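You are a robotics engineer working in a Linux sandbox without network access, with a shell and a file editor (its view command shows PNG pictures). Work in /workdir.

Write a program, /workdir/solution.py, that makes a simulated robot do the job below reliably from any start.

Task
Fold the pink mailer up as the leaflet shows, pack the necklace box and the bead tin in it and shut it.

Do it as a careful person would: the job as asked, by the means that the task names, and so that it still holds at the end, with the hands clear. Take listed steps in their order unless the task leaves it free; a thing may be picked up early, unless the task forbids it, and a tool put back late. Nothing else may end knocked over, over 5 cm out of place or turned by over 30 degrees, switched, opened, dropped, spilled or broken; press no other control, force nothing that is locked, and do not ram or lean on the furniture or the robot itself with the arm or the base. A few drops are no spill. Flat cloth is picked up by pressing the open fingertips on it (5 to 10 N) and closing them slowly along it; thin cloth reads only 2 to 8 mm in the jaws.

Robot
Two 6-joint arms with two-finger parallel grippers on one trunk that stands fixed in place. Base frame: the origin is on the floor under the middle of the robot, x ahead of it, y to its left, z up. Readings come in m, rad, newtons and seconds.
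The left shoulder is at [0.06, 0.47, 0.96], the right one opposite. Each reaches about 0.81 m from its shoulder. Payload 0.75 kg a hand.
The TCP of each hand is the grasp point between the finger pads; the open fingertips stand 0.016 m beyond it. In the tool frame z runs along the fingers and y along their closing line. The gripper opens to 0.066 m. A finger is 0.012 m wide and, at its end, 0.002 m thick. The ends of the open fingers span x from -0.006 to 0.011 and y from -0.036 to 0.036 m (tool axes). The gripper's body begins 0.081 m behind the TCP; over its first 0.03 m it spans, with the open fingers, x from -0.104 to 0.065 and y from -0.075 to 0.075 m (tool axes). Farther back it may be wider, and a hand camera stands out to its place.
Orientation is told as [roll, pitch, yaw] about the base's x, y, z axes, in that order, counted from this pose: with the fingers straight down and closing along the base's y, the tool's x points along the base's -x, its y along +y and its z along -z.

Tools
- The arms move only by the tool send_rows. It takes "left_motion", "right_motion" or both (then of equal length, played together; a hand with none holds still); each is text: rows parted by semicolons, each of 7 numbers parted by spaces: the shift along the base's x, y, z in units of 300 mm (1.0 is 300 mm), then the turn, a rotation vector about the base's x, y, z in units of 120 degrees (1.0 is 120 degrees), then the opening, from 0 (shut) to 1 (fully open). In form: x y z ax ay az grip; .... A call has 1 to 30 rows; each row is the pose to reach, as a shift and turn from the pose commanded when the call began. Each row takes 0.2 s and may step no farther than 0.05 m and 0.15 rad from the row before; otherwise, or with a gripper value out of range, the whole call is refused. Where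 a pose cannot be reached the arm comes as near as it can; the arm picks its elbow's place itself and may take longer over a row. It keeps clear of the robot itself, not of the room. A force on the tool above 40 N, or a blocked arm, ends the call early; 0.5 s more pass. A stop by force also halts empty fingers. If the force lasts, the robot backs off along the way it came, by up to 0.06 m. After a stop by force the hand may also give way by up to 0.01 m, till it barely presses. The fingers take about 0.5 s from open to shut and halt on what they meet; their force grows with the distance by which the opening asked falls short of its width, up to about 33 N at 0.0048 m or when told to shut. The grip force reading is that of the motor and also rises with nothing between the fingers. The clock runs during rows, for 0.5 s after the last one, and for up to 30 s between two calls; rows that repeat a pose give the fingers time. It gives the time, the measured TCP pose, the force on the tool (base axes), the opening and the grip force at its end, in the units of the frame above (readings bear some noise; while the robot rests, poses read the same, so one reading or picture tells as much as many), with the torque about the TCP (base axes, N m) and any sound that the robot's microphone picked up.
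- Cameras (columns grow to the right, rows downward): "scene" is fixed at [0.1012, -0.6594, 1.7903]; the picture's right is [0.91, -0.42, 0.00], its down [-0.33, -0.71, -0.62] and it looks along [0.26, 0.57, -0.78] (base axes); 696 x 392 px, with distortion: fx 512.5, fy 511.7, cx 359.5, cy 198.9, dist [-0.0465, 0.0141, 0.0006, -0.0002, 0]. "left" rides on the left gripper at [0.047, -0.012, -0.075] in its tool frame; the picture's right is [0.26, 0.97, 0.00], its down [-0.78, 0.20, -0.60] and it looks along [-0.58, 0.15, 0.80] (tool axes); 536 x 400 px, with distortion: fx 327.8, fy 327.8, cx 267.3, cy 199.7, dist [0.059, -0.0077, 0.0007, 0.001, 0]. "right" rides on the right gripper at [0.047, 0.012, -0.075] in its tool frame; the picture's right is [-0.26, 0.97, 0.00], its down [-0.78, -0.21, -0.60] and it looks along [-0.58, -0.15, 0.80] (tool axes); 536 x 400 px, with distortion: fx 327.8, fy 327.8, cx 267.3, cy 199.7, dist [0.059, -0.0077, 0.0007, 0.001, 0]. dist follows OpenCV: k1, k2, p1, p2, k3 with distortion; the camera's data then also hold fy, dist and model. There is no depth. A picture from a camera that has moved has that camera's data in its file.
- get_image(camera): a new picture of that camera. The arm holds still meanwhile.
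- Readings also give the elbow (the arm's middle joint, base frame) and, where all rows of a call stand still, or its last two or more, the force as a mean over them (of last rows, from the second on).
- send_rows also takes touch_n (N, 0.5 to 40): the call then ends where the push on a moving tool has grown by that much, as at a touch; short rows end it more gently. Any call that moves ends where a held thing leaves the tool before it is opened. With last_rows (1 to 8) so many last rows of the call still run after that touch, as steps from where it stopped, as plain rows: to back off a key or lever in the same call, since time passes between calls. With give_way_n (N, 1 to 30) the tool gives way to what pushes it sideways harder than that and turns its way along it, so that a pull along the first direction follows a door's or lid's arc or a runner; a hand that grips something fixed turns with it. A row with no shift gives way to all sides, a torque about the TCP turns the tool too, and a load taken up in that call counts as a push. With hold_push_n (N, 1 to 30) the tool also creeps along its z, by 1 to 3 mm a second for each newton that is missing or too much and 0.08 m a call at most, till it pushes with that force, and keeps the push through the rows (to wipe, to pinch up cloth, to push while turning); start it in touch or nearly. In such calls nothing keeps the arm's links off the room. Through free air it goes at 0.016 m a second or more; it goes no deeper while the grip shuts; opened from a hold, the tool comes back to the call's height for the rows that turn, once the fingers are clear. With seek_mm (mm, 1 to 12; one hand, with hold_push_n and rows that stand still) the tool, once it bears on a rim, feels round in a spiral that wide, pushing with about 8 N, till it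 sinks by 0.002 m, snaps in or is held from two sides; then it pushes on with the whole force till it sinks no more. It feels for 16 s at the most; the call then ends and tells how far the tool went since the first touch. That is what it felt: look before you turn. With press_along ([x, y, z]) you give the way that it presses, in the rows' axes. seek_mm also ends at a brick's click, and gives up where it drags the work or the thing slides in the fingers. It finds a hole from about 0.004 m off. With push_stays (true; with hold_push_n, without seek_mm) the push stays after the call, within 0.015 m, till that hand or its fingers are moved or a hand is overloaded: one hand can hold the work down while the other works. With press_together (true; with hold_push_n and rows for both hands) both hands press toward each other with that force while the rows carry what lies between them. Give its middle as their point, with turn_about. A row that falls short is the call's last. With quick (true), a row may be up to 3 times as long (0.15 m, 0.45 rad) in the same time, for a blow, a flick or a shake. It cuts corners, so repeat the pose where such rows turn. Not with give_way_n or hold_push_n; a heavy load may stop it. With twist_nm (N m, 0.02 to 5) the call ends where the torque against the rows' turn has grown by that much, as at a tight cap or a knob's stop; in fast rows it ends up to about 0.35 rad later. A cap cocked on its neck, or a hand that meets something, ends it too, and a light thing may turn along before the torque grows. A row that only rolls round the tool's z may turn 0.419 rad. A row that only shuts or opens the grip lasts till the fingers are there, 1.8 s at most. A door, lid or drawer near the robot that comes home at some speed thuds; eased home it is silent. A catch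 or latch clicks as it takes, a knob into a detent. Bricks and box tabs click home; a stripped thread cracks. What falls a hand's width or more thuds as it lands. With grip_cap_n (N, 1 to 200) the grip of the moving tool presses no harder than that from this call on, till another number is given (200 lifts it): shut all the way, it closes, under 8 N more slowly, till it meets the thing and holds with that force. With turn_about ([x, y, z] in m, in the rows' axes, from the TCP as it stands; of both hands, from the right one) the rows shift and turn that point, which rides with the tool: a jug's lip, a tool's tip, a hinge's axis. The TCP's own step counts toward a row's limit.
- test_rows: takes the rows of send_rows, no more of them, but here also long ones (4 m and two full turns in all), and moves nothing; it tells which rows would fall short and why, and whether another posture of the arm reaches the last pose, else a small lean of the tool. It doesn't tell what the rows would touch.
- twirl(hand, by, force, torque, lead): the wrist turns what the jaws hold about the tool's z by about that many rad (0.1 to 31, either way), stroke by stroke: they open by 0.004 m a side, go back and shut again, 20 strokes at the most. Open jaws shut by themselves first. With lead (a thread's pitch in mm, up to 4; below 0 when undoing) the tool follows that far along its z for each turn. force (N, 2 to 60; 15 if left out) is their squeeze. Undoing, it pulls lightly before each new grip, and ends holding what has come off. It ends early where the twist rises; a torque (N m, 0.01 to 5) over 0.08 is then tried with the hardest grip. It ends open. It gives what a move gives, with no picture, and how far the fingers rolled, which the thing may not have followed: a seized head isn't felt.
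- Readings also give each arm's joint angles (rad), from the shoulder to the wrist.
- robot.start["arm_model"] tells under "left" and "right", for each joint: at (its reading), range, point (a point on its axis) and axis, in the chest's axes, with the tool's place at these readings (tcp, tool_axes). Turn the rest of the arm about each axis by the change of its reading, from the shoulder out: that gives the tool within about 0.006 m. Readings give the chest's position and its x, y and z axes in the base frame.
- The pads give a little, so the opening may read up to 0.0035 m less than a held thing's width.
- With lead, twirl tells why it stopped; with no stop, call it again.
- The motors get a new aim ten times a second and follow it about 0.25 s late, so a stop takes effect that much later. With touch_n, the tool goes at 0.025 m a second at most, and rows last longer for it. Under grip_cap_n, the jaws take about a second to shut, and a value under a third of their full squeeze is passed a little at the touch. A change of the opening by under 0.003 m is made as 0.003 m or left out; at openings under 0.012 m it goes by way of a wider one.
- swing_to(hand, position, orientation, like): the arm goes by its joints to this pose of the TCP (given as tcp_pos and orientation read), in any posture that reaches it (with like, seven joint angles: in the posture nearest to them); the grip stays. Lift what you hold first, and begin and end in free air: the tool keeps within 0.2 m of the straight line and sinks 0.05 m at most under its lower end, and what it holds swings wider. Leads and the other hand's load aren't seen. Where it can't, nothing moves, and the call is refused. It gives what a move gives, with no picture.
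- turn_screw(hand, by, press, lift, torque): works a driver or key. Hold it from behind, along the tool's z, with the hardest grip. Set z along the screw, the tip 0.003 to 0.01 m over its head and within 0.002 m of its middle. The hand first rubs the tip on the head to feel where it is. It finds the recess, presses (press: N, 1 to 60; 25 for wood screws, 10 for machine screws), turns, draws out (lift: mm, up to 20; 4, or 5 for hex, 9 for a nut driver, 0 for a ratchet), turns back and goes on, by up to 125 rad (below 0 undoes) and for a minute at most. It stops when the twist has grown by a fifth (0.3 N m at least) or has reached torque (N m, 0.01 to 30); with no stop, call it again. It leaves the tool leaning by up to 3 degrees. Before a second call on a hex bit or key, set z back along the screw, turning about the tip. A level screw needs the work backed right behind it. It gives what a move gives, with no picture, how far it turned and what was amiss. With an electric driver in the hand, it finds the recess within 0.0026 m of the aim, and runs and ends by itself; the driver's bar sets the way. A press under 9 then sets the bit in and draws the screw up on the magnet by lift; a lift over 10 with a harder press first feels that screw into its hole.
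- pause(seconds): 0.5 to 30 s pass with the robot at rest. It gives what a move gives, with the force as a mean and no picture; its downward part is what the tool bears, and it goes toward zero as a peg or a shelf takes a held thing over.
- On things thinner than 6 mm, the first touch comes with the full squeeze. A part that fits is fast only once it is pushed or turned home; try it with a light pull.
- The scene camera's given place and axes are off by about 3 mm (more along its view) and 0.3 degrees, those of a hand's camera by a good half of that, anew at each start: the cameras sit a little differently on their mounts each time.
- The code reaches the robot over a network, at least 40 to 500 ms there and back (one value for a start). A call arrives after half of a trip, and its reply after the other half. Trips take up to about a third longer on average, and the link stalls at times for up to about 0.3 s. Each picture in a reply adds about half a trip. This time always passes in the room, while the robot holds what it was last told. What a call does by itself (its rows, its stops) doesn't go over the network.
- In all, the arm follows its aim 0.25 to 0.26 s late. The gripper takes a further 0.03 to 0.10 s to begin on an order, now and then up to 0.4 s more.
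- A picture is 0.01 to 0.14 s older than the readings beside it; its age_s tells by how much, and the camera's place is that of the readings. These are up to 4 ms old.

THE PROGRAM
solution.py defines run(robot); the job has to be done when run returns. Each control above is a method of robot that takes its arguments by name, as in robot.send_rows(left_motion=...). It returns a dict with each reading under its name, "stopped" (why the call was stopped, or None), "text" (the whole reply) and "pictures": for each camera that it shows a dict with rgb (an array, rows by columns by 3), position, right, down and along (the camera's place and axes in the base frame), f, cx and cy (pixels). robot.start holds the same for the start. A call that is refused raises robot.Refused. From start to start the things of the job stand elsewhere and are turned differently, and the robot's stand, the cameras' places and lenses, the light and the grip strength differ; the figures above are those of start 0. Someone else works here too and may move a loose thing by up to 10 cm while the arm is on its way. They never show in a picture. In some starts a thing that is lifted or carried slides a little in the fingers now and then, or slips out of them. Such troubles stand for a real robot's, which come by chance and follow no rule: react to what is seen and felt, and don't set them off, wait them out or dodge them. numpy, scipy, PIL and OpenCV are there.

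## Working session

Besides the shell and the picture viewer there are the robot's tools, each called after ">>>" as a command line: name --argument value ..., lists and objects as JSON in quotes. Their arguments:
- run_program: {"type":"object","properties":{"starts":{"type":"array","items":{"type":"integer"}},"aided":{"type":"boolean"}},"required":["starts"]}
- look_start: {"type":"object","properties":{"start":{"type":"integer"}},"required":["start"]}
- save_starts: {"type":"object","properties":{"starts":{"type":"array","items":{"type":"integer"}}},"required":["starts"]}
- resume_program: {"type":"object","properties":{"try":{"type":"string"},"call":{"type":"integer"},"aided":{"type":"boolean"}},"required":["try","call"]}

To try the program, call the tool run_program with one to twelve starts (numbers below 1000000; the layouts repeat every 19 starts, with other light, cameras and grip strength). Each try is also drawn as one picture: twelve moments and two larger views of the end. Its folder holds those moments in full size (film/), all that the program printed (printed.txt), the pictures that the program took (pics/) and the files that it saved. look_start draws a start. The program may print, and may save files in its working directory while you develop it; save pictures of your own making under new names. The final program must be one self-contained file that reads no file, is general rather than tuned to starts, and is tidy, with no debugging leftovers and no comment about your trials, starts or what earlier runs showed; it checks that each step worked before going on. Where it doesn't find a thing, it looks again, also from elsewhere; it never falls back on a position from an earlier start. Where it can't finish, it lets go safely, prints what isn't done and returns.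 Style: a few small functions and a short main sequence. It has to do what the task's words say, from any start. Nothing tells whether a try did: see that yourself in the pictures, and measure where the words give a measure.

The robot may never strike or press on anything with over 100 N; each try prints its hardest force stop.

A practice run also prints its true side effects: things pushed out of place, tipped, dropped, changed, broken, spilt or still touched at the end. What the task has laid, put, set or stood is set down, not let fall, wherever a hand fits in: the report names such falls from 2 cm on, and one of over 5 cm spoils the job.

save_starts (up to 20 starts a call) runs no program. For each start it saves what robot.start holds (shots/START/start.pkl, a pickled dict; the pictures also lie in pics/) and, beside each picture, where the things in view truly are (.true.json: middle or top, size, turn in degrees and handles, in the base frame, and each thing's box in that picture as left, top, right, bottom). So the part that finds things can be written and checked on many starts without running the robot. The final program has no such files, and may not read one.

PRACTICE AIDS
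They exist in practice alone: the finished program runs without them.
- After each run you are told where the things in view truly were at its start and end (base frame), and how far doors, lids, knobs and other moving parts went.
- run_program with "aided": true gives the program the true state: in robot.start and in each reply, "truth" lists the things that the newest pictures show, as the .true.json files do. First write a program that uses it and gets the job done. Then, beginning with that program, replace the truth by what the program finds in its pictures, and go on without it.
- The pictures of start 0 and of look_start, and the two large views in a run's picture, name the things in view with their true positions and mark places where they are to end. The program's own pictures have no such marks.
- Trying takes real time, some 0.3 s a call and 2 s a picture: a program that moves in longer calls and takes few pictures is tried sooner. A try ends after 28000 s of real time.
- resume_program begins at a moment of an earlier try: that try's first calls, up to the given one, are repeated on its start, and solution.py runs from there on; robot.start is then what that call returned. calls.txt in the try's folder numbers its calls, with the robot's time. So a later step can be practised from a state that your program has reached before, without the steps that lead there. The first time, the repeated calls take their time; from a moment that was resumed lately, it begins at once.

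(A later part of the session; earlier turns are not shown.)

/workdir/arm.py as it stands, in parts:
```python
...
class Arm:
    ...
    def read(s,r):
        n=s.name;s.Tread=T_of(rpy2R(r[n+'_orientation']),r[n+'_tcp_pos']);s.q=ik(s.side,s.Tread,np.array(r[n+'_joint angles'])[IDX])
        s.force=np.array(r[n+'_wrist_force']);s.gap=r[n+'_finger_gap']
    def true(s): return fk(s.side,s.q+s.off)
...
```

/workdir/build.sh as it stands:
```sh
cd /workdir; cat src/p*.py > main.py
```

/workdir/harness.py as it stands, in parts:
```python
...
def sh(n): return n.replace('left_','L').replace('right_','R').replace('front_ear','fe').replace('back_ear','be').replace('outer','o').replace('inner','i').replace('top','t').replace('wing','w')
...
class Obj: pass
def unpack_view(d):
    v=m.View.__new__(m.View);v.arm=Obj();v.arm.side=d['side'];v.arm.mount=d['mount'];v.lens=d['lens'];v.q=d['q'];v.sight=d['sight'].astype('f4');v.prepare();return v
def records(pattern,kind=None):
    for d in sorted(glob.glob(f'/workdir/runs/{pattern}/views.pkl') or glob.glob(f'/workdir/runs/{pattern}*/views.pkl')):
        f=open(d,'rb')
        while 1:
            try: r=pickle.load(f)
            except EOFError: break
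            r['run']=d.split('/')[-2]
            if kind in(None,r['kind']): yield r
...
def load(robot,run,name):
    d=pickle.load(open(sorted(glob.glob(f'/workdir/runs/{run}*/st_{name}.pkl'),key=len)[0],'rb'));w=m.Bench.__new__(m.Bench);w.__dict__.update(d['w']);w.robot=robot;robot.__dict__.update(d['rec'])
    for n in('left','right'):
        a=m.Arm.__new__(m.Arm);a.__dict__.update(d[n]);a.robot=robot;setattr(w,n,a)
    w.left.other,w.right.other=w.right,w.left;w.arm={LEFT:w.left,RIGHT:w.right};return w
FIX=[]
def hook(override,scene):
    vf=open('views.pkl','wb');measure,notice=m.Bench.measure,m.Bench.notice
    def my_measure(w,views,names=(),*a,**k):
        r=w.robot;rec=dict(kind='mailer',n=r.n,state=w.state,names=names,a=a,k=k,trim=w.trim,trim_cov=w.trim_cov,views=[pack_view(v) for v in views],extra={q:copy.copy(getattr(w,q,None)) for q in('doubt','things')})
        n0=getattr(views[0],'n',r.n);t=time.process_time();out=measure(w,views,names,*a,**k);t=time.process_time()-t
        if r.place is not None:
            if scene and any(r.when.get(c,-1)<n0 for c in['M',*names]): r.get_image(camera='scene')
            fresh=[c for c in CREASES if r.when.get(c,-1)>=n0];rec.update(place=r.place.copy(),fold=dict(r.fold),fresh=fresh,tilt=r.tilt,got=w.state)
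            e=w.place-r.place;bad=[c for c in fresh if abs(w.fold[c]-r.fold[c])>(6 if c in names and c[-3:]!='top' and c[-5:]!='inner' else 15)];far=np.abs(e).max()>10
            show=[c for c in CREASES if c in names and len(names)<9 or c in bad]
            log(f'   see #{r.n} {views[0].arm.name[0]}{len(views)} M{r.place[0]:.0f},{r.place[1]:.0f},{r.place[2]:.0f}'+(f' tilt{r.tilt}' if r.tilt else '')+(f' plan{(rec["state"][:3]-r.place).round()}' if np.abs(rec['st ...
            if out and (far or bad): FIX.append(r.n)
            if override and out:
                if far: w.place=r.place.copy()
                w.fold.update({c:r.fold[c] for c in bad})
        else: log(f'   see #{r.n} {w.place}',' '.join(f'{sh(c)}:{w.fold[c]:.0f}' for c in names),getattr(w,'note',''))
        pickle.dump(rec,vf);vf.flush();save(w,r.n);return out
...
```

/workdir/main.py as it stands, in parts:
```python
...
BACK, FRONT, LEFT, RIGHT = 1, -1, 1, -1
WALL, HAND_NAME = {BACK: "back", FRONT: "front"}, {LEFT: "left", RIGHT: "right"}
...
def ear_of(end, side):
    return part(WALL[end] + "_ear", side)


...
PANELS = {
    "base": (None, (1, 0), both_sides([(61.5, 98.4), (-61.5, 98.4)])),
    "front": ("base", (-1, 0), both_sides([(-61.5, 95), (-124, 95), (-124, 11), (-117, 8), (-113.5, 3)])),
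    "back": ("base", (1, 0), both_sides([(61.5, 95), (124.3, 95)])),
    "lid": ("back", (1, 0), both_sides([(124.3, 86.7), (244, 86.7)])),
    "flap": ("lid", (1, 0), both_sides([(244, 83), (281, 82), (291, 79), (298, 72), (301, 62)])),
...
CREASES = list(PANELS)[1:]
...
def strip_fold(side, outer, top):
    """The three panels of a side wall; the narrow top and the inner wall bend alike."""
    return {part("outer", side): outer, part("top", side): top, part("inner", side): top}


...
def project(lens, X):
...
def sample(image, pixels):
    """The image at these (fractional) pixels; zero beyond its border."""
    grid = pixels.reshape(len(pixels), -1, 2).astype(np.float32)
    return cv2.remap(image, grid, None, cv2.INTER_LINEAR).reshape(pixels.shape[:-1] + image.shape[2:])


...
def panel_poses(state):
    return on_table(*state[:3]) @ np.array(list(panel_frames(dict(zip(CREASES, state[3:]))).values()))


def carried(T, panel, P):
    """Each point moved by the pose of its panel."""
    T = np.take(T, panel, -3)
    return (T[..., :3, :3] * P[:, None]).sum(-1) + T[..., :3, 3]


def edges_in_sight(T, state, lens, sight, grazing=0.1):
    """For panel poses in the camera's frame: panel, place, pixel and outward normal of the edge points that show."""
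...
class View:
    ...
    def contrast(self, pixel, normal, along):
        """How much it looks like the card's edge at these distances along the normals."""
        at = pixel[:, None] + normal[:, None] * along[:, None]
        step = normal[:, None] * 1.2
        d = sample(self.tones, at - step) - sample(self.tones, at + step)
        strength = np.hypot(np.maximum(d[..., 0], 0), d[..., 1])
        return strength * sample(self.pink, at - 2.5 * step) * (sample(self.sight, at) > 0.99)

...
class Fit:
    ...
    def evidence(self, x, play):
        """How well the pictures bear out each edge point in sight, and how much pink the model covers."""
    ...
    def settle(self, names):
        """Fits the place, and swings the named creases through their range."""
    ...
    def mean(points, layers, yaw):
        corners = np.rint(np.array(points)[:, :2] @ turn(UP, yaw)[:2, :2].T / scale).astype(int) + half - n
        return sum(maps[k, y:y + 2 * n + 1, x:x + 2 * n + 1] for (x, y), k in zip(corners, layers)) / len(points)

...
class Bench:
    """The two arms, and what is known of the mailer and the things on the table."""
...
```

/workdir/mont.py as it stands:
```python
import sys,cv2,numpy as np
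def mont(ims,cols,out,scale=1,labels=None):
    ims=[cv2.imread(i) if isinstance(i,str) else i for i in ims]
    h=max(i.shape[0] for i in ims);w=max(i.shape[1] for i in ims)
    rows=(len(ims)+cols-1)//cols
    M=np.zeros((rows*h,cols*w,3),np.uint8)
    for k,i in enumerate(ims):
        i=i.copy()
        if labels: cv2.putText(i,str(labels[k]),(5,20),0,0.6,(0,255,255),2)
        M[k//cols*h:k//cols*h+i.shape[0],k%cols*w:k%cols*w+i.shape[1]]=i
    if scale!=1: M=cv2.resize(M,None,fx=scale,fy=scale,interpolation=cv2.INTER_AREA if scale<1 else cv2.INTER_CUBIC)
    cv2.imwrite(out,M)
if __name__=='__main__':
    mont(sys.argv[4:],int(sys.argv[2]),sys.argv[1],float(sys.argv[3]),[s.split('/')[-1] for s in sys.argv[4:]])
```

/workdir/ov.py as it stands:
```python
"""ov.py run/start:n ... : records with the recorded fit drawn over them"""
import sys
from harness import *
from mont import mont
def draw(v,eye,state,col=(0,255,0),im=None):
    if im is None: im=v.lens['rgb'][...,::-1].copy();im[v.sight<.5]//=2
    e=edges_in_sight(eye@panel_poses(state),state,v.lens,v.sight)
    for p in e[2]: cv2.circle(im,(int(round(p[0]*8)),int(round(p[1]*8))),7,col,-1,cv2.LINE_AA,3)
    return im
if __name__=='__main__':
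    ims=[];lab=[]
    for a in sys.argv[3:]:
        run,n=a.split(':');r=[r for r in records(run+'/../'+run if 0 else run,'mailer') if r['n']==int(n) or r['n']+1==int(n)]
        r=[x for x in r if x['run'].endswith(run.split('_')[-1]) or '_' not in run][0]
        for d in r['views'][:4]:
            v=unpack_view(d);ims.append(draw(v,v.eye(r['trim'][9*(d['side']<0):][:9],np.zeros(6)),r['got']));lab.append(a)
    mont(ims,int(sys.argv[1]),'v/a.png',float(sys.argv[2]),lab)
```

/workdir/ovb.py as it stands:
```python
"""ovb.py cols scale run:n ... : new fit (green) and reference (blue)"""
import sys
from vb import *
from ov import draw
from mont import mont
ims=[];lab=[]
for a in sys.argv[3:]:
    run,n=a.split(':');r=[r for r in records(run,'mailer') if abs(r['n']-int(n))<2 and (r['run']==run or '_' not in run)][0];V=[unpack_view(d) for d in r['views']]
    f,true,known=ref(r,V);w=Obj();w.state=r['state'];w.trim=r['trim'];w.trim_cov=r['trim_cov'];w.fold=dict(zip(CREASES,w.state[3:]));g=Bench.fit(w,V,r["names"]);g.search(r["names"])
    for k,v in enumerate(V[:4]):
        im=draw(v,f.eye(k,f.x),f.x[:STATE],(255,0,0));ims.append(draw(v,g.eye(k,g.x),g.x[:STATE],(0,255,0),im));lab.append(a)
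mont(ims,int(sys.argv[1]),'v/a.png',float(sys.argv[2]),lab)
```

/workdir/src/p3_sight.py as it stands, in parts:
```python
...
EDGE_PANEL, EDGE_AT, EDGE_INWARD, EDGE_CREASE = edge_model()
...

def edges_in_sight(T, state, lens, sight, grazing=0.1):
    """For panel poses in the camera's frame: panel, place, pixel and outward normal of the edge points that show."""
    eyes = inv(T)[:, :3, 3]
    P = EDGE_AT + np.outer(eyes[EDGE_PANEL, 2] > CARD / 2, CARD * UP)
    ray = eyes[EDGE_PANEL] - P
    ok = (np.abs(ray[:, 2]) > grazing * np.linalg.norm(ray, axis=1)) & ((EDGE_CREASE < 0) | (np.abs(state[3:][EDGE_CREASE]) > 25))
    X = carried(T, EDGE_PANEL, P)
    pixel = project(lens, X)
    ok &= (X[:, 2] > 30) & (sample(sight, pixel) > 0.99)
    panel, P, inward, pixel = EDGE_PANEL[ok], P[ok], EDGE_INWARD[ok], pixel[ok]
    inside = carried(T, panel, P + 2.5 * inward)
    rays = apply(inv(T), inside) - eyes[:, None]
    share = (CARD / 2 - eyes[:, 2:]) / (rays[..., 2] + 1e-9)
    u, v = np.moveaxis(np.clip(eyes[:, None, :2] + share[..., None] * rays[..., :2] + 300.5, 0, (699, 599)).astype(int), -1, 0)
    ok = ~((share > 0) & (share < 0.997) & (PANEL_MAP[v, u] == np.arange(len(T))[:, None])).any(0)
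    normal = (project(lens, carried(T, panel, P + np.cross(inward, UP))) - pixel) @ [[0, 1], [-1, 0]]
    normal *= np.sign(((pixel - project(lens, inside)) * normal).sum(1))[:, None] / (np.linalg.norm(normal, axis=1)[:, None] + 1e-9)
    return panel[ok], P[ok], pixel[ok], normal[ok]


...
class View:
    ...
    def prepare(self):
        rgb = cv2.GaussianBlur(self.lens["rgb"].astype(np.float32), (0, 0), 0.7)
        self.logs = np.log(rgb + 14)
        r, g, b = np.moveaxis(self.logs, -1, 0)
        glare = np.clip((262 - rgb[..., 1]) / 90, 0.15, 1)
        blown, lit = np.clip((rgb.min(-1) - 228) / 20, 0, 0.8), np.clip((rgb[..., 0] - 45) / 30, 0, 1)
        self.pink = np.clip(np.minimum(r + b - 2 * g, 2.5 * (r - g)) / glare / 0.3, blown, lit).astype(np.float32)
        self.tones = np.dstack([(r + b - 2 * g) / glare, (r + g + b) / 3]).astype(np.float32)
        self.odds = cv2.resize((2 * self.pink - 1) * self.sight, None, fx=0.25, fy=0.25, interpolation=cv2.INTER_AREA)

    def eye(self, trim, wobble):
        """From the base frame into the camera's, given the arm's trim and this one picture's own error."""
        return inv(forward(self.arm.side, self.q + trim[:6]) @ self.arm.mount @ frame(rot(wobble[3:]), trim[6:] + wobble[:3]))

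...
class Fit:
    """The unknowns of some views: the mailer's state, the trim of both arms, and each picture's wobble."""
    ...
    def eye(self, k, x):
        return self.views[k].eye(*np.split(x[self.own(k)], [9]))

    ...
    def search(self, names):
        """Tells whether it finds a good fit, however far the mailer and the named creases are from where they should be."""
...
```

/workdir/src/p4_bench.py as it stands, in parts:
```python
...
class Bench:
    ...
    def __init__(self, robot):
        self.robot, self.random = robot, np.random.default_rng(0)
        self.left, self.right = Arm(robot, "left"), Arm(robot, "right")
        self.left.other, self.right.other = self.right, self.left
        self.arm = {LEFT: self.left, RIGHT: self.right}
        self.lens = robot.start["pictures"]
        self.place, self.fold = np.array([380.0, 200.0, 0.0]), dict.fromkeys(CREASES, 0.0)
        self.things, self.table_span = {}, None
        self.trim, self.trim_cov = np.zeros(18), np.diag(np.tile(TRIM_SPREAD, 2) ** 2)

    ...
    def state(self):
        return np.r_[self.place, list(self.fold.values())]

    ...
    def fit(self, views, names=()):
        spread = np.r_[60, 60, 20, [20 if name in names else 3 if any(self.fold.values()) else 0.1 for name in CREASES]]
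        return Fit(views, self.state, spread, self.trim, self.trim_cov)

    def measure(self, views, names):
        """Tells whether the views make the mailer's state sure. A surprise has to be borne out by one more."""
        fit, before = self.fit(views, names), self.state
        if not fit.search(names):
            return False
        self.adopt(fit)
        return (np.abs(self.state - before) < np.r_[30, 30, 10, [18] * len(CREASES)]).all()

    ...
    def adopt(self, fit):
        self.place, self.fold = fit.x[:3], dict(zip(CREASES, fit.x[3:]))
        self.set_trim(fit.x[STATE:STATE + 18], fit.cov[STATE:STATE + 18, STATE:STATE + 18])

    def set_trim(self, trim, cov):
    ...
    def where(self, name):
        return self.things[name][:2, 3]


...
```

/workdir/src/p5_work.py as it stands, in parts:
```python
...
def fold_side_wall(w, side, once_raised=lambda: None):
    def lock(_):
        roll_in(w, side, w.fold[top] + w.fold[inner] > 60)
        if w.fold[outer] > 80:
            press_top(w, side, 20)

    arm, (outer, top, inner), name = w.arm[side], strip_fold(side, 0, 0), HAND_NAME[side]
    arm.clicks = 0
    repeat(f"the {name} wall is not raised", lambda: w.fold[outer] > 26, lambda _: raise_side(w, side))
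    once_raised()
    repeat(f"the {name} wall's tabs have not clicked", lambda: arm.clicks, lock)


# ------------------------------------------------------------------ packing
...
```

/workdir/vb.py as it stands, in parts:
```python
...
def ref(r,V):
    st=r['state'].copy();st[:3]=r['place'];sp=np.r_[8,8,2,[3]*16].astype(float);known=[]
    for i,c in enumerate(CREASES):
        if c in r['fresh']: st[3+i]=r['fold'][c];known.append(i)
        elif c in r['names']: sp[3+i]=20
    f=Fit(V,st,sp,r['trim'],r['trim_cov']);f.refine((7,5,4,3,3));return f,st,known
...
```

```bash
cd /workdir && python3 ovb.py 3 1 074_start12:686 074_start4:723 074_start7:1009 && echo ok
```

```text
ok
```

View /workdir/v/a.png

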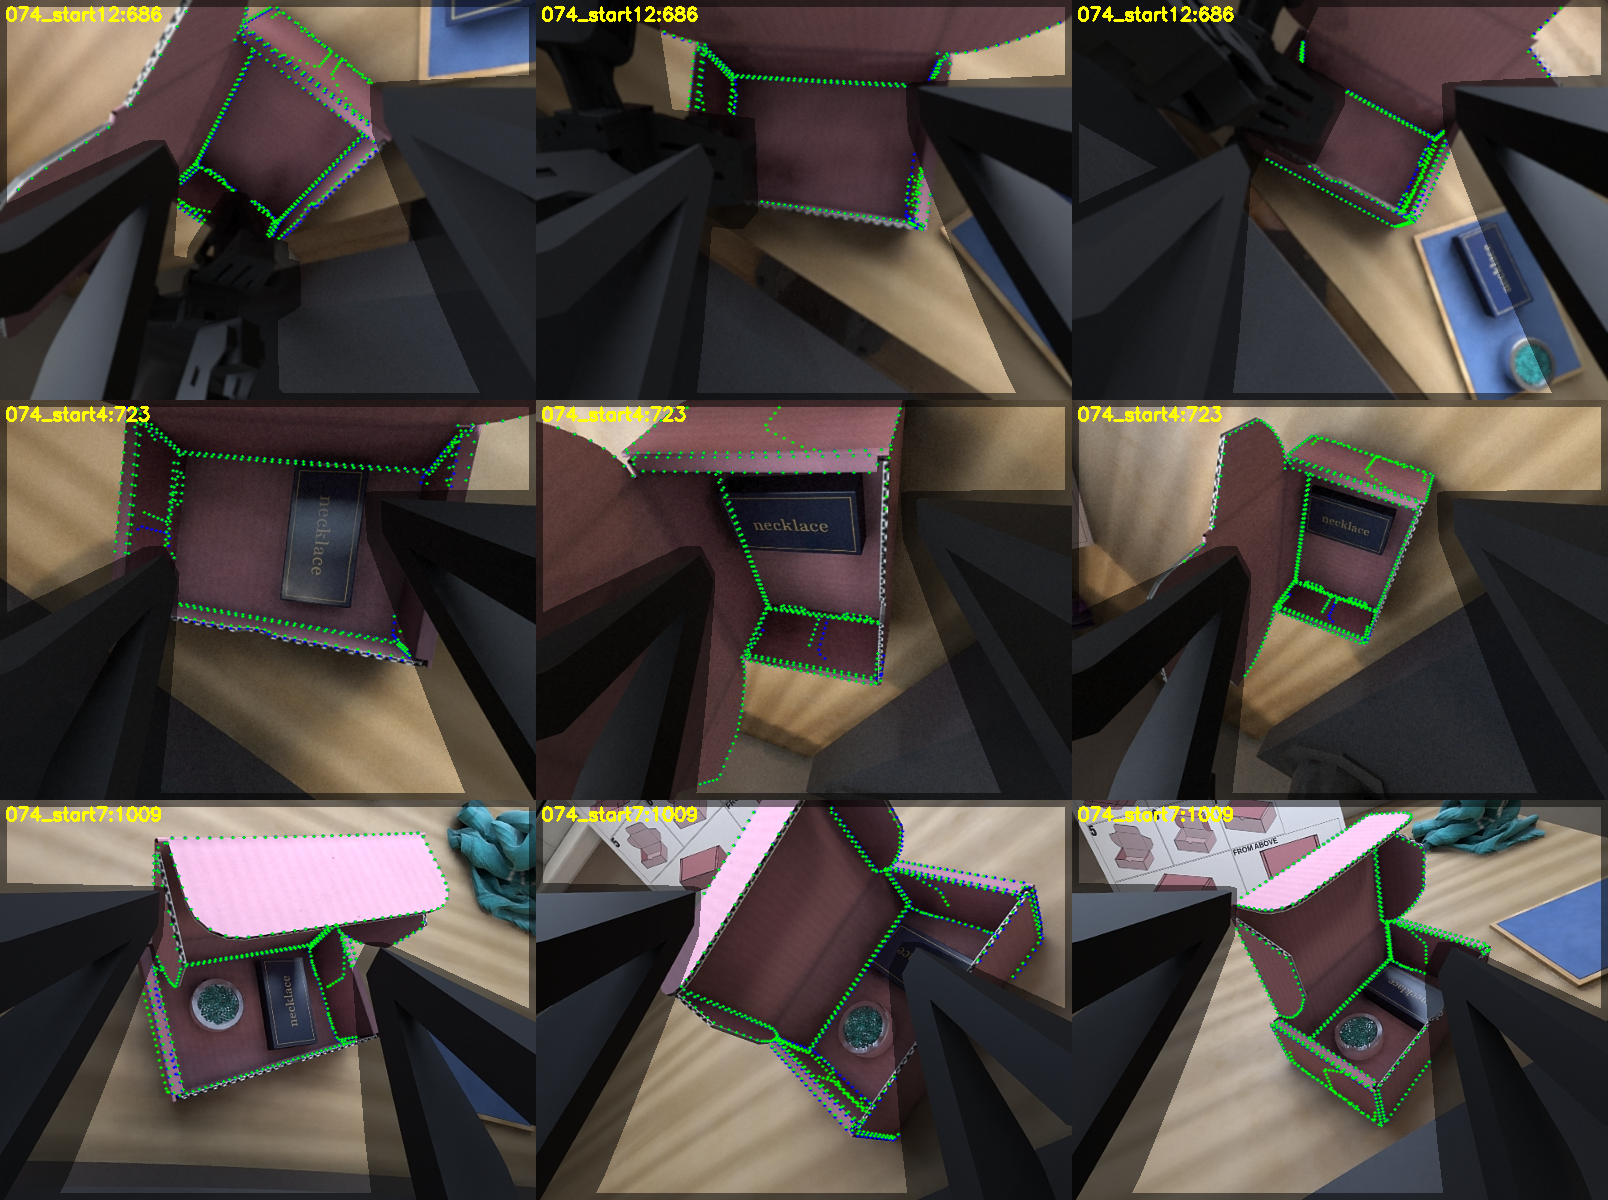

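```bash
cd /workdir && cat vb.py
```

```text
"""vision benchmark: vb.py pattern mode(s) ; modes: rec, jit, far, undone"""
import os
os.environ['OMP_NUM_THREADS']=os.environ['OPENBLAS_NUM_THREADS']='1'
from harness import *
import sys,multiprocessing as mp
cv2.setNumThreads(1)
def ref(r,V):
    st=r['state'].copy();st[:3]=r['place'];sp=np.r_[8,8,2,[3]*16].astype(float);known=[]
    for i,c in enumerate(CREASES):
        if c in r['fresh']: st[3+i]=r['fold'][c];known.append(i)
        elif c in r['names']: sp[3+i]=20
    f=Fit(V,st,sp,r['trim'],r['trim_cov']);f.refine((7,5,4,3,3));return f,st,known
def one(a):
    r,mode=a;V=[unpack_view(d) for d in r['views']];f,true,known=ref(r,V);rng=np.random.default_rng(r['n']);st=r['state'].copy()
    if mode=='jit': st[:3]=r['place']+rng.uniform(-1,1,3)*(20,20,7)
    if mode=='far': a=rng.uniform(0,7);st[:3]=r['place']+(90*np.cos(a),90*np.sin(a),rng.uniform(-20,20))
    if mode=='undone':
        for c in r['names']:
            i=3+CREASES.index(c);st[i]=true[i]+rng.choice([-1,1])*rng.uniform(15,60) if true[i]>60 else true[i]+rng.uniform(15,70)
    w=Obj();w.state=st;w.trim=r['trim'];w.trim_cov=r['trim_cov'];w.fold=dict(zip(CREASES,st[3:]));t=time.process_time()
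    g=Bench.fit(w,V,r["names"]);g.search(r["names"]);t=time.process_time()-t
    e=g.x[:3]-f.x[:3];bad=[f'{sh(CREASES[i])}:{true[3+i]:.0f}/{g.x[3+i]:.0f}'+'!'*(CREASES[i] in r['names']) for i in known if abs(true[3+i]-g.x[3+i])>(12 if CREASES[i][-3:] in('top','ner') or CREASES[i] not in r['names'] else 5)]
    ok=g.trusted();fd,cv=g.evidence(g.x,1);err=[g.x[3+i]-true[3+i] for i in known if CREASES[i] in r['names'] and CREASES[i][-3:] not in('top','ner')]
    return t,np.abs(e).max()>2.5,bool(bad),ok,err,f"{mode} {r['run']} {r['n']} v{len(V)} trust{int(ok)} ev{fd.mean():.2f} cov{cv/sum(v.odds.clip(0).sum() for v in V):.2f} dm{g.merit(g.x)-f.merit(f.x):.0f} e{e} "+' '.join(bad)
if __name__=='__main__':
    R=[r for r in records(sys.argv[1],'mailer') if 'place' in r and not r['k'].get('rough')]
    for mode in sys.argv[2:]:
        with mp.Pool(2) as P: O=P.map(one,[(r,mode) for r in R if mode!='undone' or r['names']],1)
        for o in O:
            if o[1] or o[2] or not o[3]: print(o[-1])
        err=np.abs(np.concatenate([o[4] for o in O]))
        print('==',mode,len(O),'time %.1f'%np.mean([o[0] for o in O]),'place wrong',sum(o[1] for o in O),'(trusted',sum(o[1] and o[3] for o in O),') crease wrong',sum(o[2] for o in O),'untrusted',sum(not o[3] for o in O),'angle err med %.1f p90 %.1f'%tuple(np.percentile(err,[50,90])),flush=True)
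```

```bash
cd /workdir && cat > t.py <<'E'
from vb import *
from collections import defaultdict
def one(r):
    V=[unpack_view(d) for d in r['views']];f,true,known=ref(r,V);x=f.x;poses=panel_poses(x);out=[]
    key={(p,*np.round(a[:2],2)):i for i,(p,a) in enumerate(zip(EDGE_PANEL,EDGE_AT))}
    stage=int(true[3+CREASES.index('back')]>50)+int(true[3+CREASES.index('left_outer')]>50)+int(true[3+CREASES.index('flap')]>50)
    for k,v in enumerate(V):
        T=f.eye(k,x)@poses;panel,P,pixel,normal=edges_in_sight(T,x[:STATE],v.lens,v.sight)
        if not len(P): continue
        ev=np.tanh(v.contrast(pixel,normal,np.arange(-1,2.)).max(1)/.2)
        mask=np.zeros(v.sight.shape,'u1');px=np.rint(project(v.lens,carried(T,CORNER_PANEL,CORNERS))).astype('i4')
        for a,b in zip(CORNER_SPLIT,CORNER_SPLIT[1:]): cv2.fillConvexPoly(mask,px[a:b],1)
        on=sample(mask.astype('f4'),pixel+7*normal)>.5
        for p,Q,e,o in zip(panel,P,ev,on):
            i=key[(p,*np.round(Q[:2],2))];c=EDGE_CREASE[i]
            kind='slot' if p==0 and c<0 else 'free' if c<0 else 'concave' if (Q[2]>1)==(x[3+c]>0) else 'convex'
            if kind=='free' and list(PANELS)[p].endswith(('ear','inner','top')) and x[3+CREASES.index(list(PANELS)[p].split('_')[0]+'_outer')]>70: kind='walled_'+list(PANELS)[p][-3:]
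            if kind=='concave': kind+='_'+sh(CREASES[c]).lstrip('LR')
            out.append((stage,kind,bool(o),e))
    return out
R=[r for r in records('074*','mailer') if 'got' in r][::2]
with mp.Pool(2) as p: X=sum(p.map(one,R),[])
D=defaultdict(list)
for s,k,o,e in X: D[k,o,s].append(e)
for k in sorted({k[:2] for k in D}): print(k,*[f'{np.mean(D[k+(s,)]):.2f}/{len(D[k+(s,)])}' if len(D[k+(s,)])>100 else '-' for s in range(4)])
E
time python3 t.py
```

```text
('concave_back', False) - - - -
('concave_back', True) - 0.60/5181 0.31/7180 0.17/2100
('concave_be', False) - - - -
('concave_be', True) - 0.32/391 0.18/2203 0.29/711
('concave_fe', False) - 0.74/115 0.30/263 -
('concave_fe', True) - 0.60/226 0.17/362 0.21/123
('concave_flap', False) - - - -
('concave_front', False) - 0.76/124 0.75/896 0.59/277
('concave_front', True) - 0.59/1411 0.44/2334 0.38/732
('concave_lid', False) - - - -
('concave_o', False) - - - -
('concave_o', True) - 0.59/168 0.37/646 -
('concave_t', False) - - - -
('concave_w', False) - - - -
('concave_w', True) - - 0.34/516 0.34/561
('convex', False) - 0.63/943 0.53/4277 0.86/3740
('convex', True) - 0.60/195 0.60/4010 0.77/3861
('free', False) 0.94/2659 0.90/8498 0.86/7632 0.88/2690
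('free', True) 0.97/1135 0.80/5988 0.71/4971 0.86/2556
('slot', True) 0.98/729 0.93/2594 0.51/2330 0.45/554
('walled_ear', False) - - - 0.74/109
('walled_ear', True) - - 0.15/419 0.34/464
('walled_ner', False) - - 0.38/105 -
('walled_ner', True) - - 0.18/3396 0.11/1439
('walled_top', False) - - - -
('walled_top', True) - - 0.65/132 -
real	0m19.649s
user	0m34.309s
sys	0m2.249s
```

```bash
cd /workdir && python3 - <<'E'
p='src/p3_sight.py';s=open(p).read()
s=s.replace('''    ok = (np.abs(ray[:, 2]) > grazing * np.linalg.norm(ray, axis=1)) & ((EDGE_CREASE < 0) | (np.abs(state[3:][EDGE_CREASE]) > 25))
''','''    ridge = -np.sign(ray[:, 2]) * state[3:][EDGE_CREASE] > 25
    ok = (np.abs(ray[:, 2]) > grazing * np.linalg.norm(ray, axis=1)) & np.where(EDGE_CREASE < 0, ~walled_in(state), ridge)
''')
s=s.replace('''def edges_in_sight(''','''def walled_in(state):
    """The edge points that a rolled side wall hides or blurs: those of its ears, its inner wall and its slots."""
    fold, hidden = dict(zip(CREASES, state[3:])), np.zeros(len(EDGE_AT), bool)
    for side in (LEFT, RIGHT):
        outer, top, inner = strip_fold(side, 0, 0)
        if fold[outer] > 75 and fold[top] + fold[inner] > 160:
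            panels = [list(PANELS).index(name) for name in ("base", inner, ear_of(BACK, side), ear_of(FRONT, side))]
            hidden |= np.isin(EDGE_PANEL, panels) & (EDGE_AT[:, 1] * side > 0)
    return hidden


def edges_in_sight(''')
open(p,'w').write(s)
p='src/p4_bench.py';s=open(p).read()
s=s.replace("self.things, self.table_span = {}, None","self.things, self.locked, self.table_span = {}, set(), None")
s=s.replace('''        spread = np.r_[60, 60, 20, [20 if name in names else 3 if any(self.fold.values()) else 0.1 for name in CREASES]]
        return Fit(views, self.state, spread, self.trim, self.trim_cov)
''','''        play = 3 if any(self.fold.values()) else 0.1
        spread = np.r_[60, 60, 20, [0.5 if name in self.locked else 20 if name in names else play for name in CREASES]]
        return Fit(views, self.state, spread, self.trim, self.trim_cov)

    def lock(self, names):
        """Notes that these creases are held square for good."""
        self.locked.update(names)
        self.fold.update(dict.fromkeys(self.locked, 90.0))
''')
s=s.replace("        if not fit.search(names):","        if not fit.search(set(names) - self.locked):")
s=s.replace('''dict(zip(CREASES, fit.x[3:]))
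        self.set_trim''','''dict(zip(CREASES, fit.x[3:]))
        self.lock(())
        self.set_trim''')
open(p,'w').write(s)
p='src/p5_work.py';s=open(p).read()
s=s.replace('''lambda: arm.clicks, lock)
''','''lambda: arm.clicks, lock)
    w.lock([outer, top, inner, *WALL.values(), ear_of(BACK, side), ear_of(FRONT, side)])
''')
open(p,'w').write(s)
p='vb.py';s=open(p).read()
s=s.replace('''    w=Obj();w.state=st;''','''    locked=locks(r);st[[3+CREASES.index(c) for c in locked]]=90
    w=Obj();w.locked=locked;w.state=st;''').replace('g.search(r["names"]);t=','g.search(set(r["names"])-locked);t=')
s=s.replace("def one(a):",'''def locks(r):
    if 'locked' in r.get('extra',{}): return r['extra']['locked']
    f=dict(zip(CREASES,r['state'][3:]));return {c for s in(1,-1) for S in[list(strip_fold(s,0,0))] if r['fold'].get(S[2],0)>75 and f[S[0]]>75 and (S[0] not in r['names'] or len(r['names'])>9) for c in[*S,'front','back',ear_of(1,s),ear_of(-1,s)]}
def one(a):''')
open(p,'w').write(s)
p='ovb.py';s=open(p).read()
s=s.replace("w=Obj();w.state=r['state'];","w=Obj();w.locked=locks(r);w.state=r['state'].copy();w.state[[3+CREASES.index(c) for c in w.locked]]=90;").replace('g.search(r["names"])','g.search(set(r["names"])-w.locked)')
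open(p,'w').write(s)
p='harness.py';s=open(p).read()
s=s.replace("for q in('doubt','things')","for q in('locked','things')")
s=s.replace("w.__dict__.update(d['w']);","w.locked=set();w.__dict__.update(d['w']);")
s=s.replace("w.arm={LEFT:w.left,RIGHT:w.right};return w","w.arm={LEFT:w.left,RIGHT:w.right}\n    for s in(1,-1):\n        if w.arm[s].clicks and 'locked' not in d['w']: w.lock([*strip_fold(s,0,0),'front','back',ear_of(1,s),ear_of(-1,s)])\n    return w")
open(p,'w').write(s)
E
sh build.sh; time timeout 570 python3 vb.py '074*' rec | cut -c1-150 | sed 's/rec 074_start//' > /tmp/vb.txt; wc -l /tmp/vb.txt; tail -70 /tmp/vb.txt
```

```text
82 /tmp/vb.txt
12 497 v1 trust0 ev0.20 cov0.87 dm-5 e[ 37.5  10.9 -11.3] Rfe:6/-1!
12 690 v3 trust1 ev0.63 cov0.65 dm-1 e[-0.3 -0.6  0.2] flap:0/6!
17 117 v1 trust1 ev0.97 cov0.99 dm16 e[ 3.3 -1.6 -0.6] 
17 168 v1 trust1 ev0.94 cov0.98 dm78 e[ 3.2 -1.6 -0.7] 
17 369 v1 trust1 ev0.85 cov0.92 dm96 e[ 6.6 -4.3  0.2] 
17 414 v2 trust1 ev0.74 cov0.82 dm69 e[ 1.  -2.2  0.3] Lt:80/94!
17 476 v1 trust0 ev0.22 cov0.74 dm14 e[ 57.2  29.5 -16.8] Rfe:-8/12!
17 486 v3 trust1 ev0.81 cov0.72 dm-0 e[ 0.9  0.1 -0.3] Lw:0/-8!
17 501 v1 trust0 ev0.24 cov0.78 dm5 e[ 28.4  13.8 -10. ] Rfe:5/-5!
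17 512 v3 trust1 ev0.80 cov0.74 dm3 e[ 1.3  0.6 -0.3] Lw:0/-7!
17 552 v1 trust1 ev0.75 cov0.79 dm31 e[ 4.9 -0.1 -1.1] 
17 578 v2 trust0 ev0.68 cov0.53 dm-25 e[ 3.4 -0.8 -0.3] Rw:35/-0
17 583 v3 trust0 ev0.68 cov0.59 dm-72 e[ 0.9 -0.5  0. ] Rw:35/0
17 588 v3 trust1 ev0.84 cov0.81 dm1 e[ 0.9 -0.2  0. ] Lw:-0/-6!
17 591 v3 trust1 ev0.75 cov0.75 dm6 e[ 0.3 -0.3 -0.1] Lw:-0/-6!
17 649 v1 trust1 ev0.76 cov0.68 dm8 e[ 3.7 -1.5 -1.7] 
17 668 v2 trust1 ev0.68 cov0.74 dm44 e[ 2.7 -4.1 -0.5] 
17 675 v3 trust1 ev0.61 cov0.74 dm-2 e[ 0.1 -0.3 -0. ] Lw:-0/-11! Rfe:86/94!
17 708 v2 trust0 ev0.29 cov0.57 dm-28 e[ 17.8  15.5 -11.2] Ro:90/83! Rt:80/93! Rw:78/35
17 712 v3 trust0 ev0.39 cov0.56 dm-92 e[ 8.4  7.5 -4.4] Rt:80/99! Rw:78/35
17 720 v3 trust0 ev0.67 cov0.23 dm19 e[ 1.7 -0.1 -0.2] 
17 726 v3 trust0 ev0.19 cov0.57 dm31 e[139.8  61.    0.4] lid:-2/23! flap:1/20! Rw:78/41!
3 219 v1 trust1 ev0.97 cov0.99 dm10 e[ 0.5 -3.6  0. ] 
3 438 v2 trust1 ev0.85 cov0.96 dm-5 e[-0.1 -0.1 -0.1] Li:99/76!
3 555 v2 trust1 ev0.68 cov0.87 dm-70 e[ 0.1 -0.8  0.1] Rw:52/-2
3 659 v2 trust1 ev0.59 cov0.86 dm74 e[ 2.7 -8.5 -0.1] Rw:83/50
3 665 v3 trust1 ev0.65 cov0.87 dm37 e[ 1.7 -4.6  0.2] Rw:83/51
3 727 v2 trust1 ev0.74 cov0.91 dm118 e[ 2.9 -4.9  0.2] 
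3 737 v1 trust1 ev0.91 cov0.94 dm51 e[ 4.4 -6.6 -0.1] 
3 767 v1 trust1 ev0.90 cov0.70 dm45 e[ 3.6 -7.1  0.8] 
3 804 v1 trust0 ev0.37 cov0.45 dm6 e[ 20.3 -39.9   2.2] 
3 809 v2 trust0 ev0.87 cov0.57 dm60 e[ 2.4 -3.4  0.3] 
3 814 v3 trust1 ev0.89 cov0.66 dm182 e[ 4.  -5.1  0.3] 
3 857 v2 trust0 ev0.94 cov0.60 dm29 e[0.3 0.  0.1] 
3 925 v2 trust0 ev0.88 cov0.54 dm132 e[ 3.5 -7.  -0.2] 
3 928 v3 trust0 ev0.89 cov0.53 dm182 e[ 3.1 -7.  -0.1] 
3 933 v3 trust0 ev0.91 cov0.51 dm73 e[ 2.7 -2.4 -0. ] 
3 939 v3 trust0 ev0.90 cov0.56 dm30 e[ 0.4 -0.8  0.1] 
3 1010 v2 trust1 ev0.87 cov0.95 dm61 e[ 0.6 -4.  -0. ] 
4 427 v2 trust1 ev0.80 cov0.93 dm55 e[-0.5 -0.2  0.1] Lt:81/94! Li:99/82!
4 485 v1 trust0 ev0.24 cov0.83 dm13 e[ 37.1  19.8 -12.6] Rfe:2/12!
4 497 v3 trust1 ev0.80 cov0.83 dm7 e[ 0.2 -0.   0. ] Lw:0/-6!
4 716 v1 trust0 ev0.36 cov0.11 dm99 e[162.6  15.   -0.9] 
4 721 v2 trust0 ev0.20 cov0.24 dm-72 e[139.3  72.3  -2. ] 
4 723 v3 trust0 ev0.82 cov0.24 dm1 e[ 0.8  0.3 -0.1] 
4 726 v3 trust0 ev0.86 cov0.57 dm1 e[ 0.5 -0.  -0.1] 
4 732 v3 trust0 ev0.84 cov0.54 dm1 e[ 0.4  0.1 -0. ] 
4 738 v3 trust0 ev0.78 cov0.55 dm-5 e[-0.5 -0.4 -0.2] 
7 446 v2 trust1 ev0.92 cov0.97 dm1 e[-0.2  0.4  0.1] Lt:80/99! Li:99/84!
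7 591 v2 trust1 ev0.65 cov0.71 dm-164 e[ 0.9  0.8 -0.3] Rw:60/-1
7 688 v1 trust1 ev0.82 cov0.97 dm5 e[ 3.5  3.4 -1.6] 
7 736 v2 trust1 ev0.60 cov0.75 dm24 e[-0.4  1.8 -0.3] Rw:86/60
7 742 v3 trust1 ev0.65 cov0.80 dm23 e[ 0.2  0.1 -0.3] Rw:86/60
7 775 v2 trust1 ev0.80 cov0.91 dm3 e[0.7 2.8 0.2] 
7 818 v1 trust1 ev0.89 cov0.74 dm41 e[-1.   6.2  0.4] 
7 857 v1 trust1 ev0.87 cov0.63 dm35 e[-0.6  5.2  0.1] 
7 904 v2 trust1 ev0.75 cov0.72 dm-42 e[6.5 2.9 0.1] 
7 920 v1 trust0 ev0.88 cov0.47 dm1 e[0.6 0.4 0.2] 
7 972 v2 trust0 ev0.89 cov0.53 dm1 e[ 0.7  0.7 -0.1] 
7 977 v3 trust0 ev0.90 cov0.56 dm3 e[ 0.6  0.6 -0.1] 
7 1004 v2 trust0 ev0.89 cov0.58 dm2 e[0.8 1.  0. ] 
7 1009 v3 trust0 ev0.89 cov0.56 dm-0 e[1.1 0.8 0.2] 
7 1014 v3 trust0 ev0.90 cov0.56 dm1 e[1.  1.  0.1] 
9 447 v2 trust1 ev0.88 cov0.95 dm0 e[-0.2 -0.3 -0.1] Li:99/85!
9 900 v2 trust0 ev0.89 cov0.53 dm-1 e[ 0.7  0.1 -0.1] 
9 904 v3 trust0 ev0.88 cov0.52 dm-0 e[ 0.1 -0.1 -0.1] 
9 909 v3 trust0 ev0.89 cov0.47 dm0 e[ 0.1 -0.1 -0. ] Lw:92/87!
9 914 v3 trust0 ev0.88 cov0.49 dm-3 e[ 0.2  0.  -0.1] 
9 920 v3 trust0 ev0.87 cov0.46 dm1 e[ 0.3  0.1 -0.1] 
== rec 336 time 1.0 place wrong 37 (trusted 22 ) crease wrong 31 untrusted 40 angle err med 0.5 p90 2.0
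real	3m26.107s
user	6m41.719s
sys	0m2.398s
```

```bash
cd /workdir && cat > t2.py <<'E'
import sys
from vb import *
from ov import draw
from mont import mont
ims=[];lab=[]
for a in sys.argv[1:]:
    run,n=a.split(':');r=[r for r in records(run,'mailer') if abs(r['n']-int(n))<2 and r['run']==run][0];V=[unpack_view(d) for d in r['views']]
    f,true,known=ref(r,V);v=V[0];ims+= [draw(v,f.eye(0,f.x),f.x[:STATE],(255,0,0)),np.dstack([(v.pink*255*(.5+.5*v.sight)).astype('u1')]*3)];lab+=[a,'']
    fd,cv=f.evidence(f.x,1);print(a,len(fd),fd.mean(),cv/sum(v.odds.clip(0).sum() for v in V))
mont(ims,4,'v/a.png',.72,lab)
E
python3 t2.py 074_start12:497 074_start17:476 074_start4:485 074_start4:716 074_start9:900 074_start3:804
```

```text
074_start12:497 100 0.5165638800547458 0.7684988696804537
074_start17:476 97 0.3736719014303106 0.5807666675885425
074_start4:485 110 0.46721703589957375 0.6833071376726512
074_start4:716 86 0.3860948000280566 -1.0151602133686073
074_start9:900 289 0.8892941897909018 0.5269059834329857
074_start3:804 76 0.4426233326329997 0.4124605332202121
```

View /workdir/v/a.png

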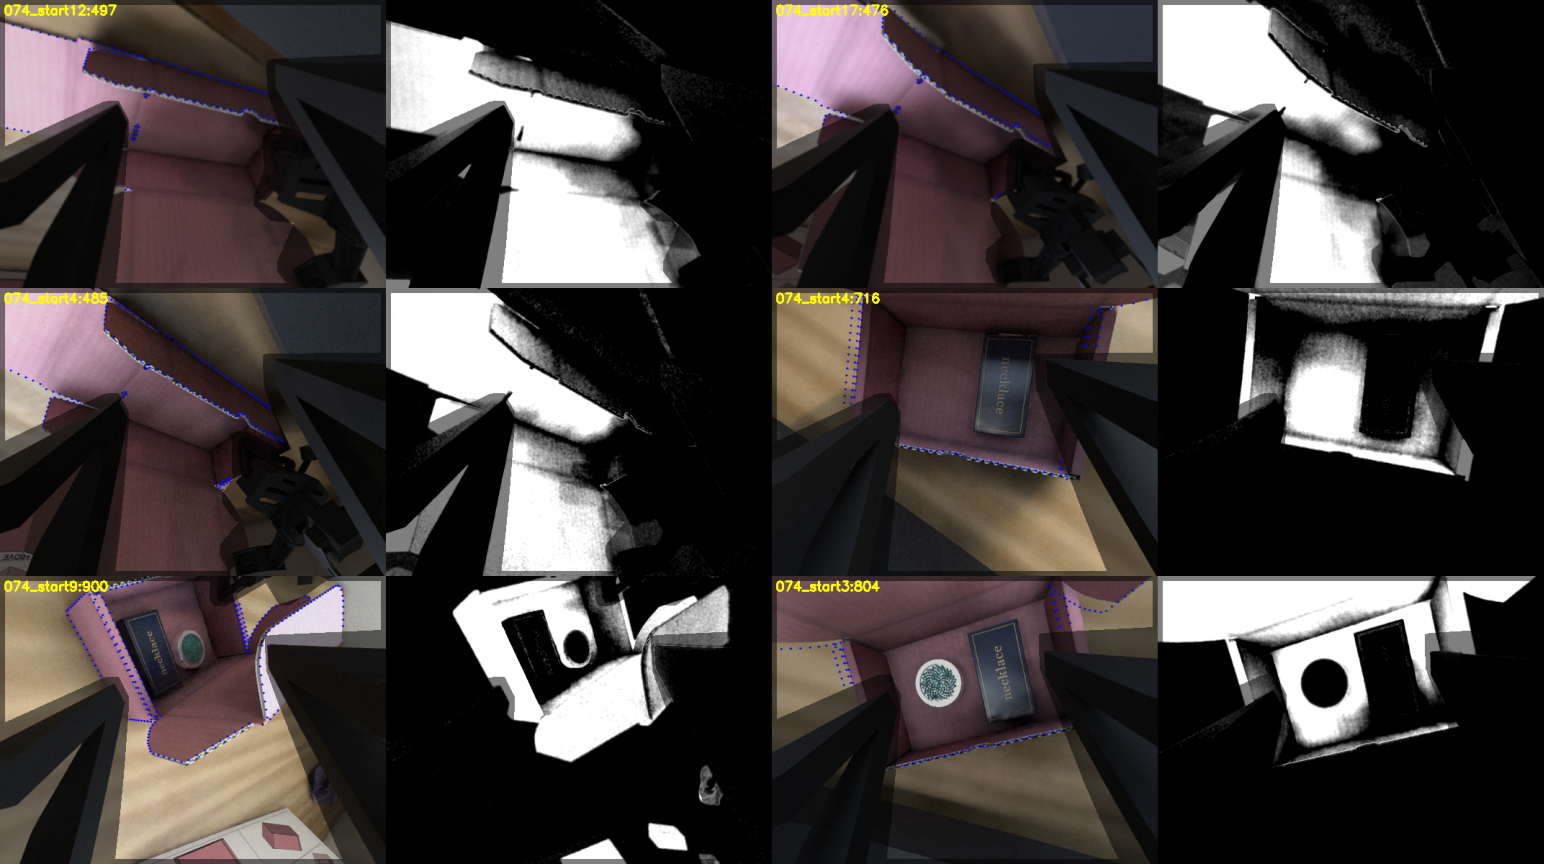

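```bash
cd /workdir && python3 - <<'E'
p='src/p3_sight.py';s=open(p).read()
old=s[s.index("        blown, lit = "):s.index("    def eye(self, trim")]
new='''        blown, lit = np.clip((rgb.min(-1) - 228) / 20, 0, 0.8), np.clip((rgb[..., 0] - 24) / 22, 0, 1)
        pink = np.clip(np.minimum(r + b - 2 * g, 2.5 * (r - g)) / glare / 0.3, blown, 1)
        self.pink, self.tones = pink * lit, np.dstack([(r + b - 2 * g) / glare, (r + g + b) / 3])
        self.odds = cv2.resize((2 * pink - 1) * lit * self.sight, None, fx=0.25, fy=0.25, interpolation=cv2.INTER_AREA)

'''
s=s.replace(old,new);open(p,'w').write(s)
E
sh build.sh; python3 t2.py 074_start12:497 074_start17:476 074_start4:485 074_start4:716 074_start9:900 074_start3:804
```

```text
074_start12:497 102 0.815742786498923 0.9897255088413166
074_start17:476 93 0.677650273437061 0.9875973873456362
074_start4:485 112 0.6884542667872405 0.9875428327991633
074_start4:716 87 0.4572826272068042 0.7682670511851809
074_start9:900 289 0.9070728006917712 0.8125542090248647
074_start3:804 80 0.5755275798030197 0.7432884045680364
```

```bash
cd /workdir && cat > t.py <<'E'
from vb import *
def one(r):
    locked=locks(r);w=Obj();w.locked=locked;w.state=r['state'].copy();w.state[[3+CREASES.index(c) for c in locked]]=90;w.trim=r['trim'];w.trim_cov=r['trim_cov'];w.fold=dict(zip(CREASES,w.state[3:]))
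    V=[unpack_view(v) for v in r['views']];names=set(r['names'])-locked;out=[]
    if len(r['names'])>9: names=set()
    rng=np.random.default_rng(r['n']);R=ref(r,V)[0]
    for mode in (0,1):
        f=Bench.fit(w,V,names)
        if mode:
            d=rng.normal(size=3);f.x[:3]+=d/np.linalg.norm(d)*(50,50,20)
        for _ in range(3 if mode==0 else 1):
            b=f.x;f.settle(names if mode==0 else ())
            if np.abs(f.x-b).max()<8:break
        bad=[c for c in r['fresh'] if abs(f.x[3+CREASES.index(c)]-r['fold'][c])>(10 if c[-3:]!='top' and c[-5:]!='inner' else 25)]
        far=(np.abs(f.x[:3]-r['place'])>(13,13,4)).any();found,cov=f.evidence(f.x,1)
        out.append((r['run'][9:],r['n'],len(V),mode,far,len(bad),len(found),found.mean(),cov/sum(v.odds.clip(0).sum() for v in V)))
    return out
R=[r for r in records('074*','mailer') if 'got' in r]
with mp.Pool(2) as p: X=sum(p.map(one,R),[])
A=np.array([x[3:] for x in X],float);ok=(A[:,1]==0)&(A[:,2]==0)
good=A[ok];far=A[A[:,1]==1]
np.set_printoptions(precision=2,suppress=True,linewidth=200)
print(len(good),len(far))
for k,n in ((3,'n'),(4,'ev'),(5,'cov')): print(n,np.percentile(good[:,k],[0,1,3,10,50]),np.nanpercentile(far[:,k],[50,90,97,99,100]))
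f=lambda x:f'{x[0]}:{x[1]} v{x[2]} m{x[3]} n{x[6]} {x[7]:.2f}/{x[8]:.2f}'
print('low good',[f(x) for x in sorted([x for x,o in zip(X,ok) if o],key=lambda x:x[7])[:10]])
print('high far',[f(x) for x in sorted([x for x in X if x[4]],key=lambda x:-x[7])[:8]])
print('far from rec',[f(x) for x in X if x[4] and not x[3]])
print('bad crease',[f(x) for x in X if x[5] and not x[4] and not x[3]])
E
time python3 t.py
```

```text
373 276
n [ 76.    79.72  98.16 122.2  238.  ] [251.   384.   453.25 514.5  550.  ]
ev [0.25 0.36 0.45 0.75 0.88] [0.28 0.42 0.52 0.57 0.66]
cov [0.72 0.76 0.78 0.86 0.98] [0.81 0.9  0.93 0.95 0.96]
low good ['4:96 v1 m1 n180 0.25/0.94', '11:498 v2 m1 n231 0.26/0.93', '17:263 v2 m1 n341 0.27/0.92', '9:484 v2 m1 n198 0.29/0.87', '3:73 v2 m1 n286 0.38/0.96', '7:688 v1 m1 n114 0.39/0.92', '12:151 v1 m1 n168 0.40/0.95', '4:663 v2 m1 n191 0.40/0.93', '4:489 v2 m1 n200 0.40/0.91', '7:904 v2 m1 n210 0.41/0.78']
high far ['17:369 v1 m1 n145 0.66/0.86', '7:1009 v3 m1 n544 0.61/0.85', '9:909 v3 m1 n420 0.58/0.74', '4:716 v1 m1 n84 0.56/0.80', '17:537 v3 m1 n377 0.56/0.95', '3:933 v3 m1 n407 0.55/0.65', '12:482 v3 m1 n360 0.54/0.96', '12:397 v1 m1 n182 0.53/0.85']
far from rec ['12:70 v1 m0 n137 0.14/0.88', '6:270 v2 m0 n289 0.33/0.89', '7:73 v1 m0 n140 0.12/0.90']
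bad crease ['17:486 v3 m0 n292 0.82/0.97', '17:578 v2 m0 n243 0.71/0.86', '17:583 v3 m0 n353 0.71/0.87', '17:588 v3 m0 n362 0.73/0.90', '17:708 v2 m0 n320 0.63/0.89', '17:712 v3 m0 n396 0.67/0.90', '17:716 v3 m0 n305 0.69/0.90', '17:720 v3 m0 n302 0.67/0.87', '17:726 v3 m0 n285 0.62/0.86', '3:555 v2 m0 n227 0.68/0.90', '3:659 v2 m0 n280 0.63/0.90', '3:665 v3 m0 n422 0.68/0.91', '7:591 v2 m0 n271 0.65/0.76', '7:736 v2 m0 n244 0.71/0.87', '7:742 v3 m0 n369 0.72/0.89']
real	3m56.436s
user	7m28.237s
sys	0m4.526s
```

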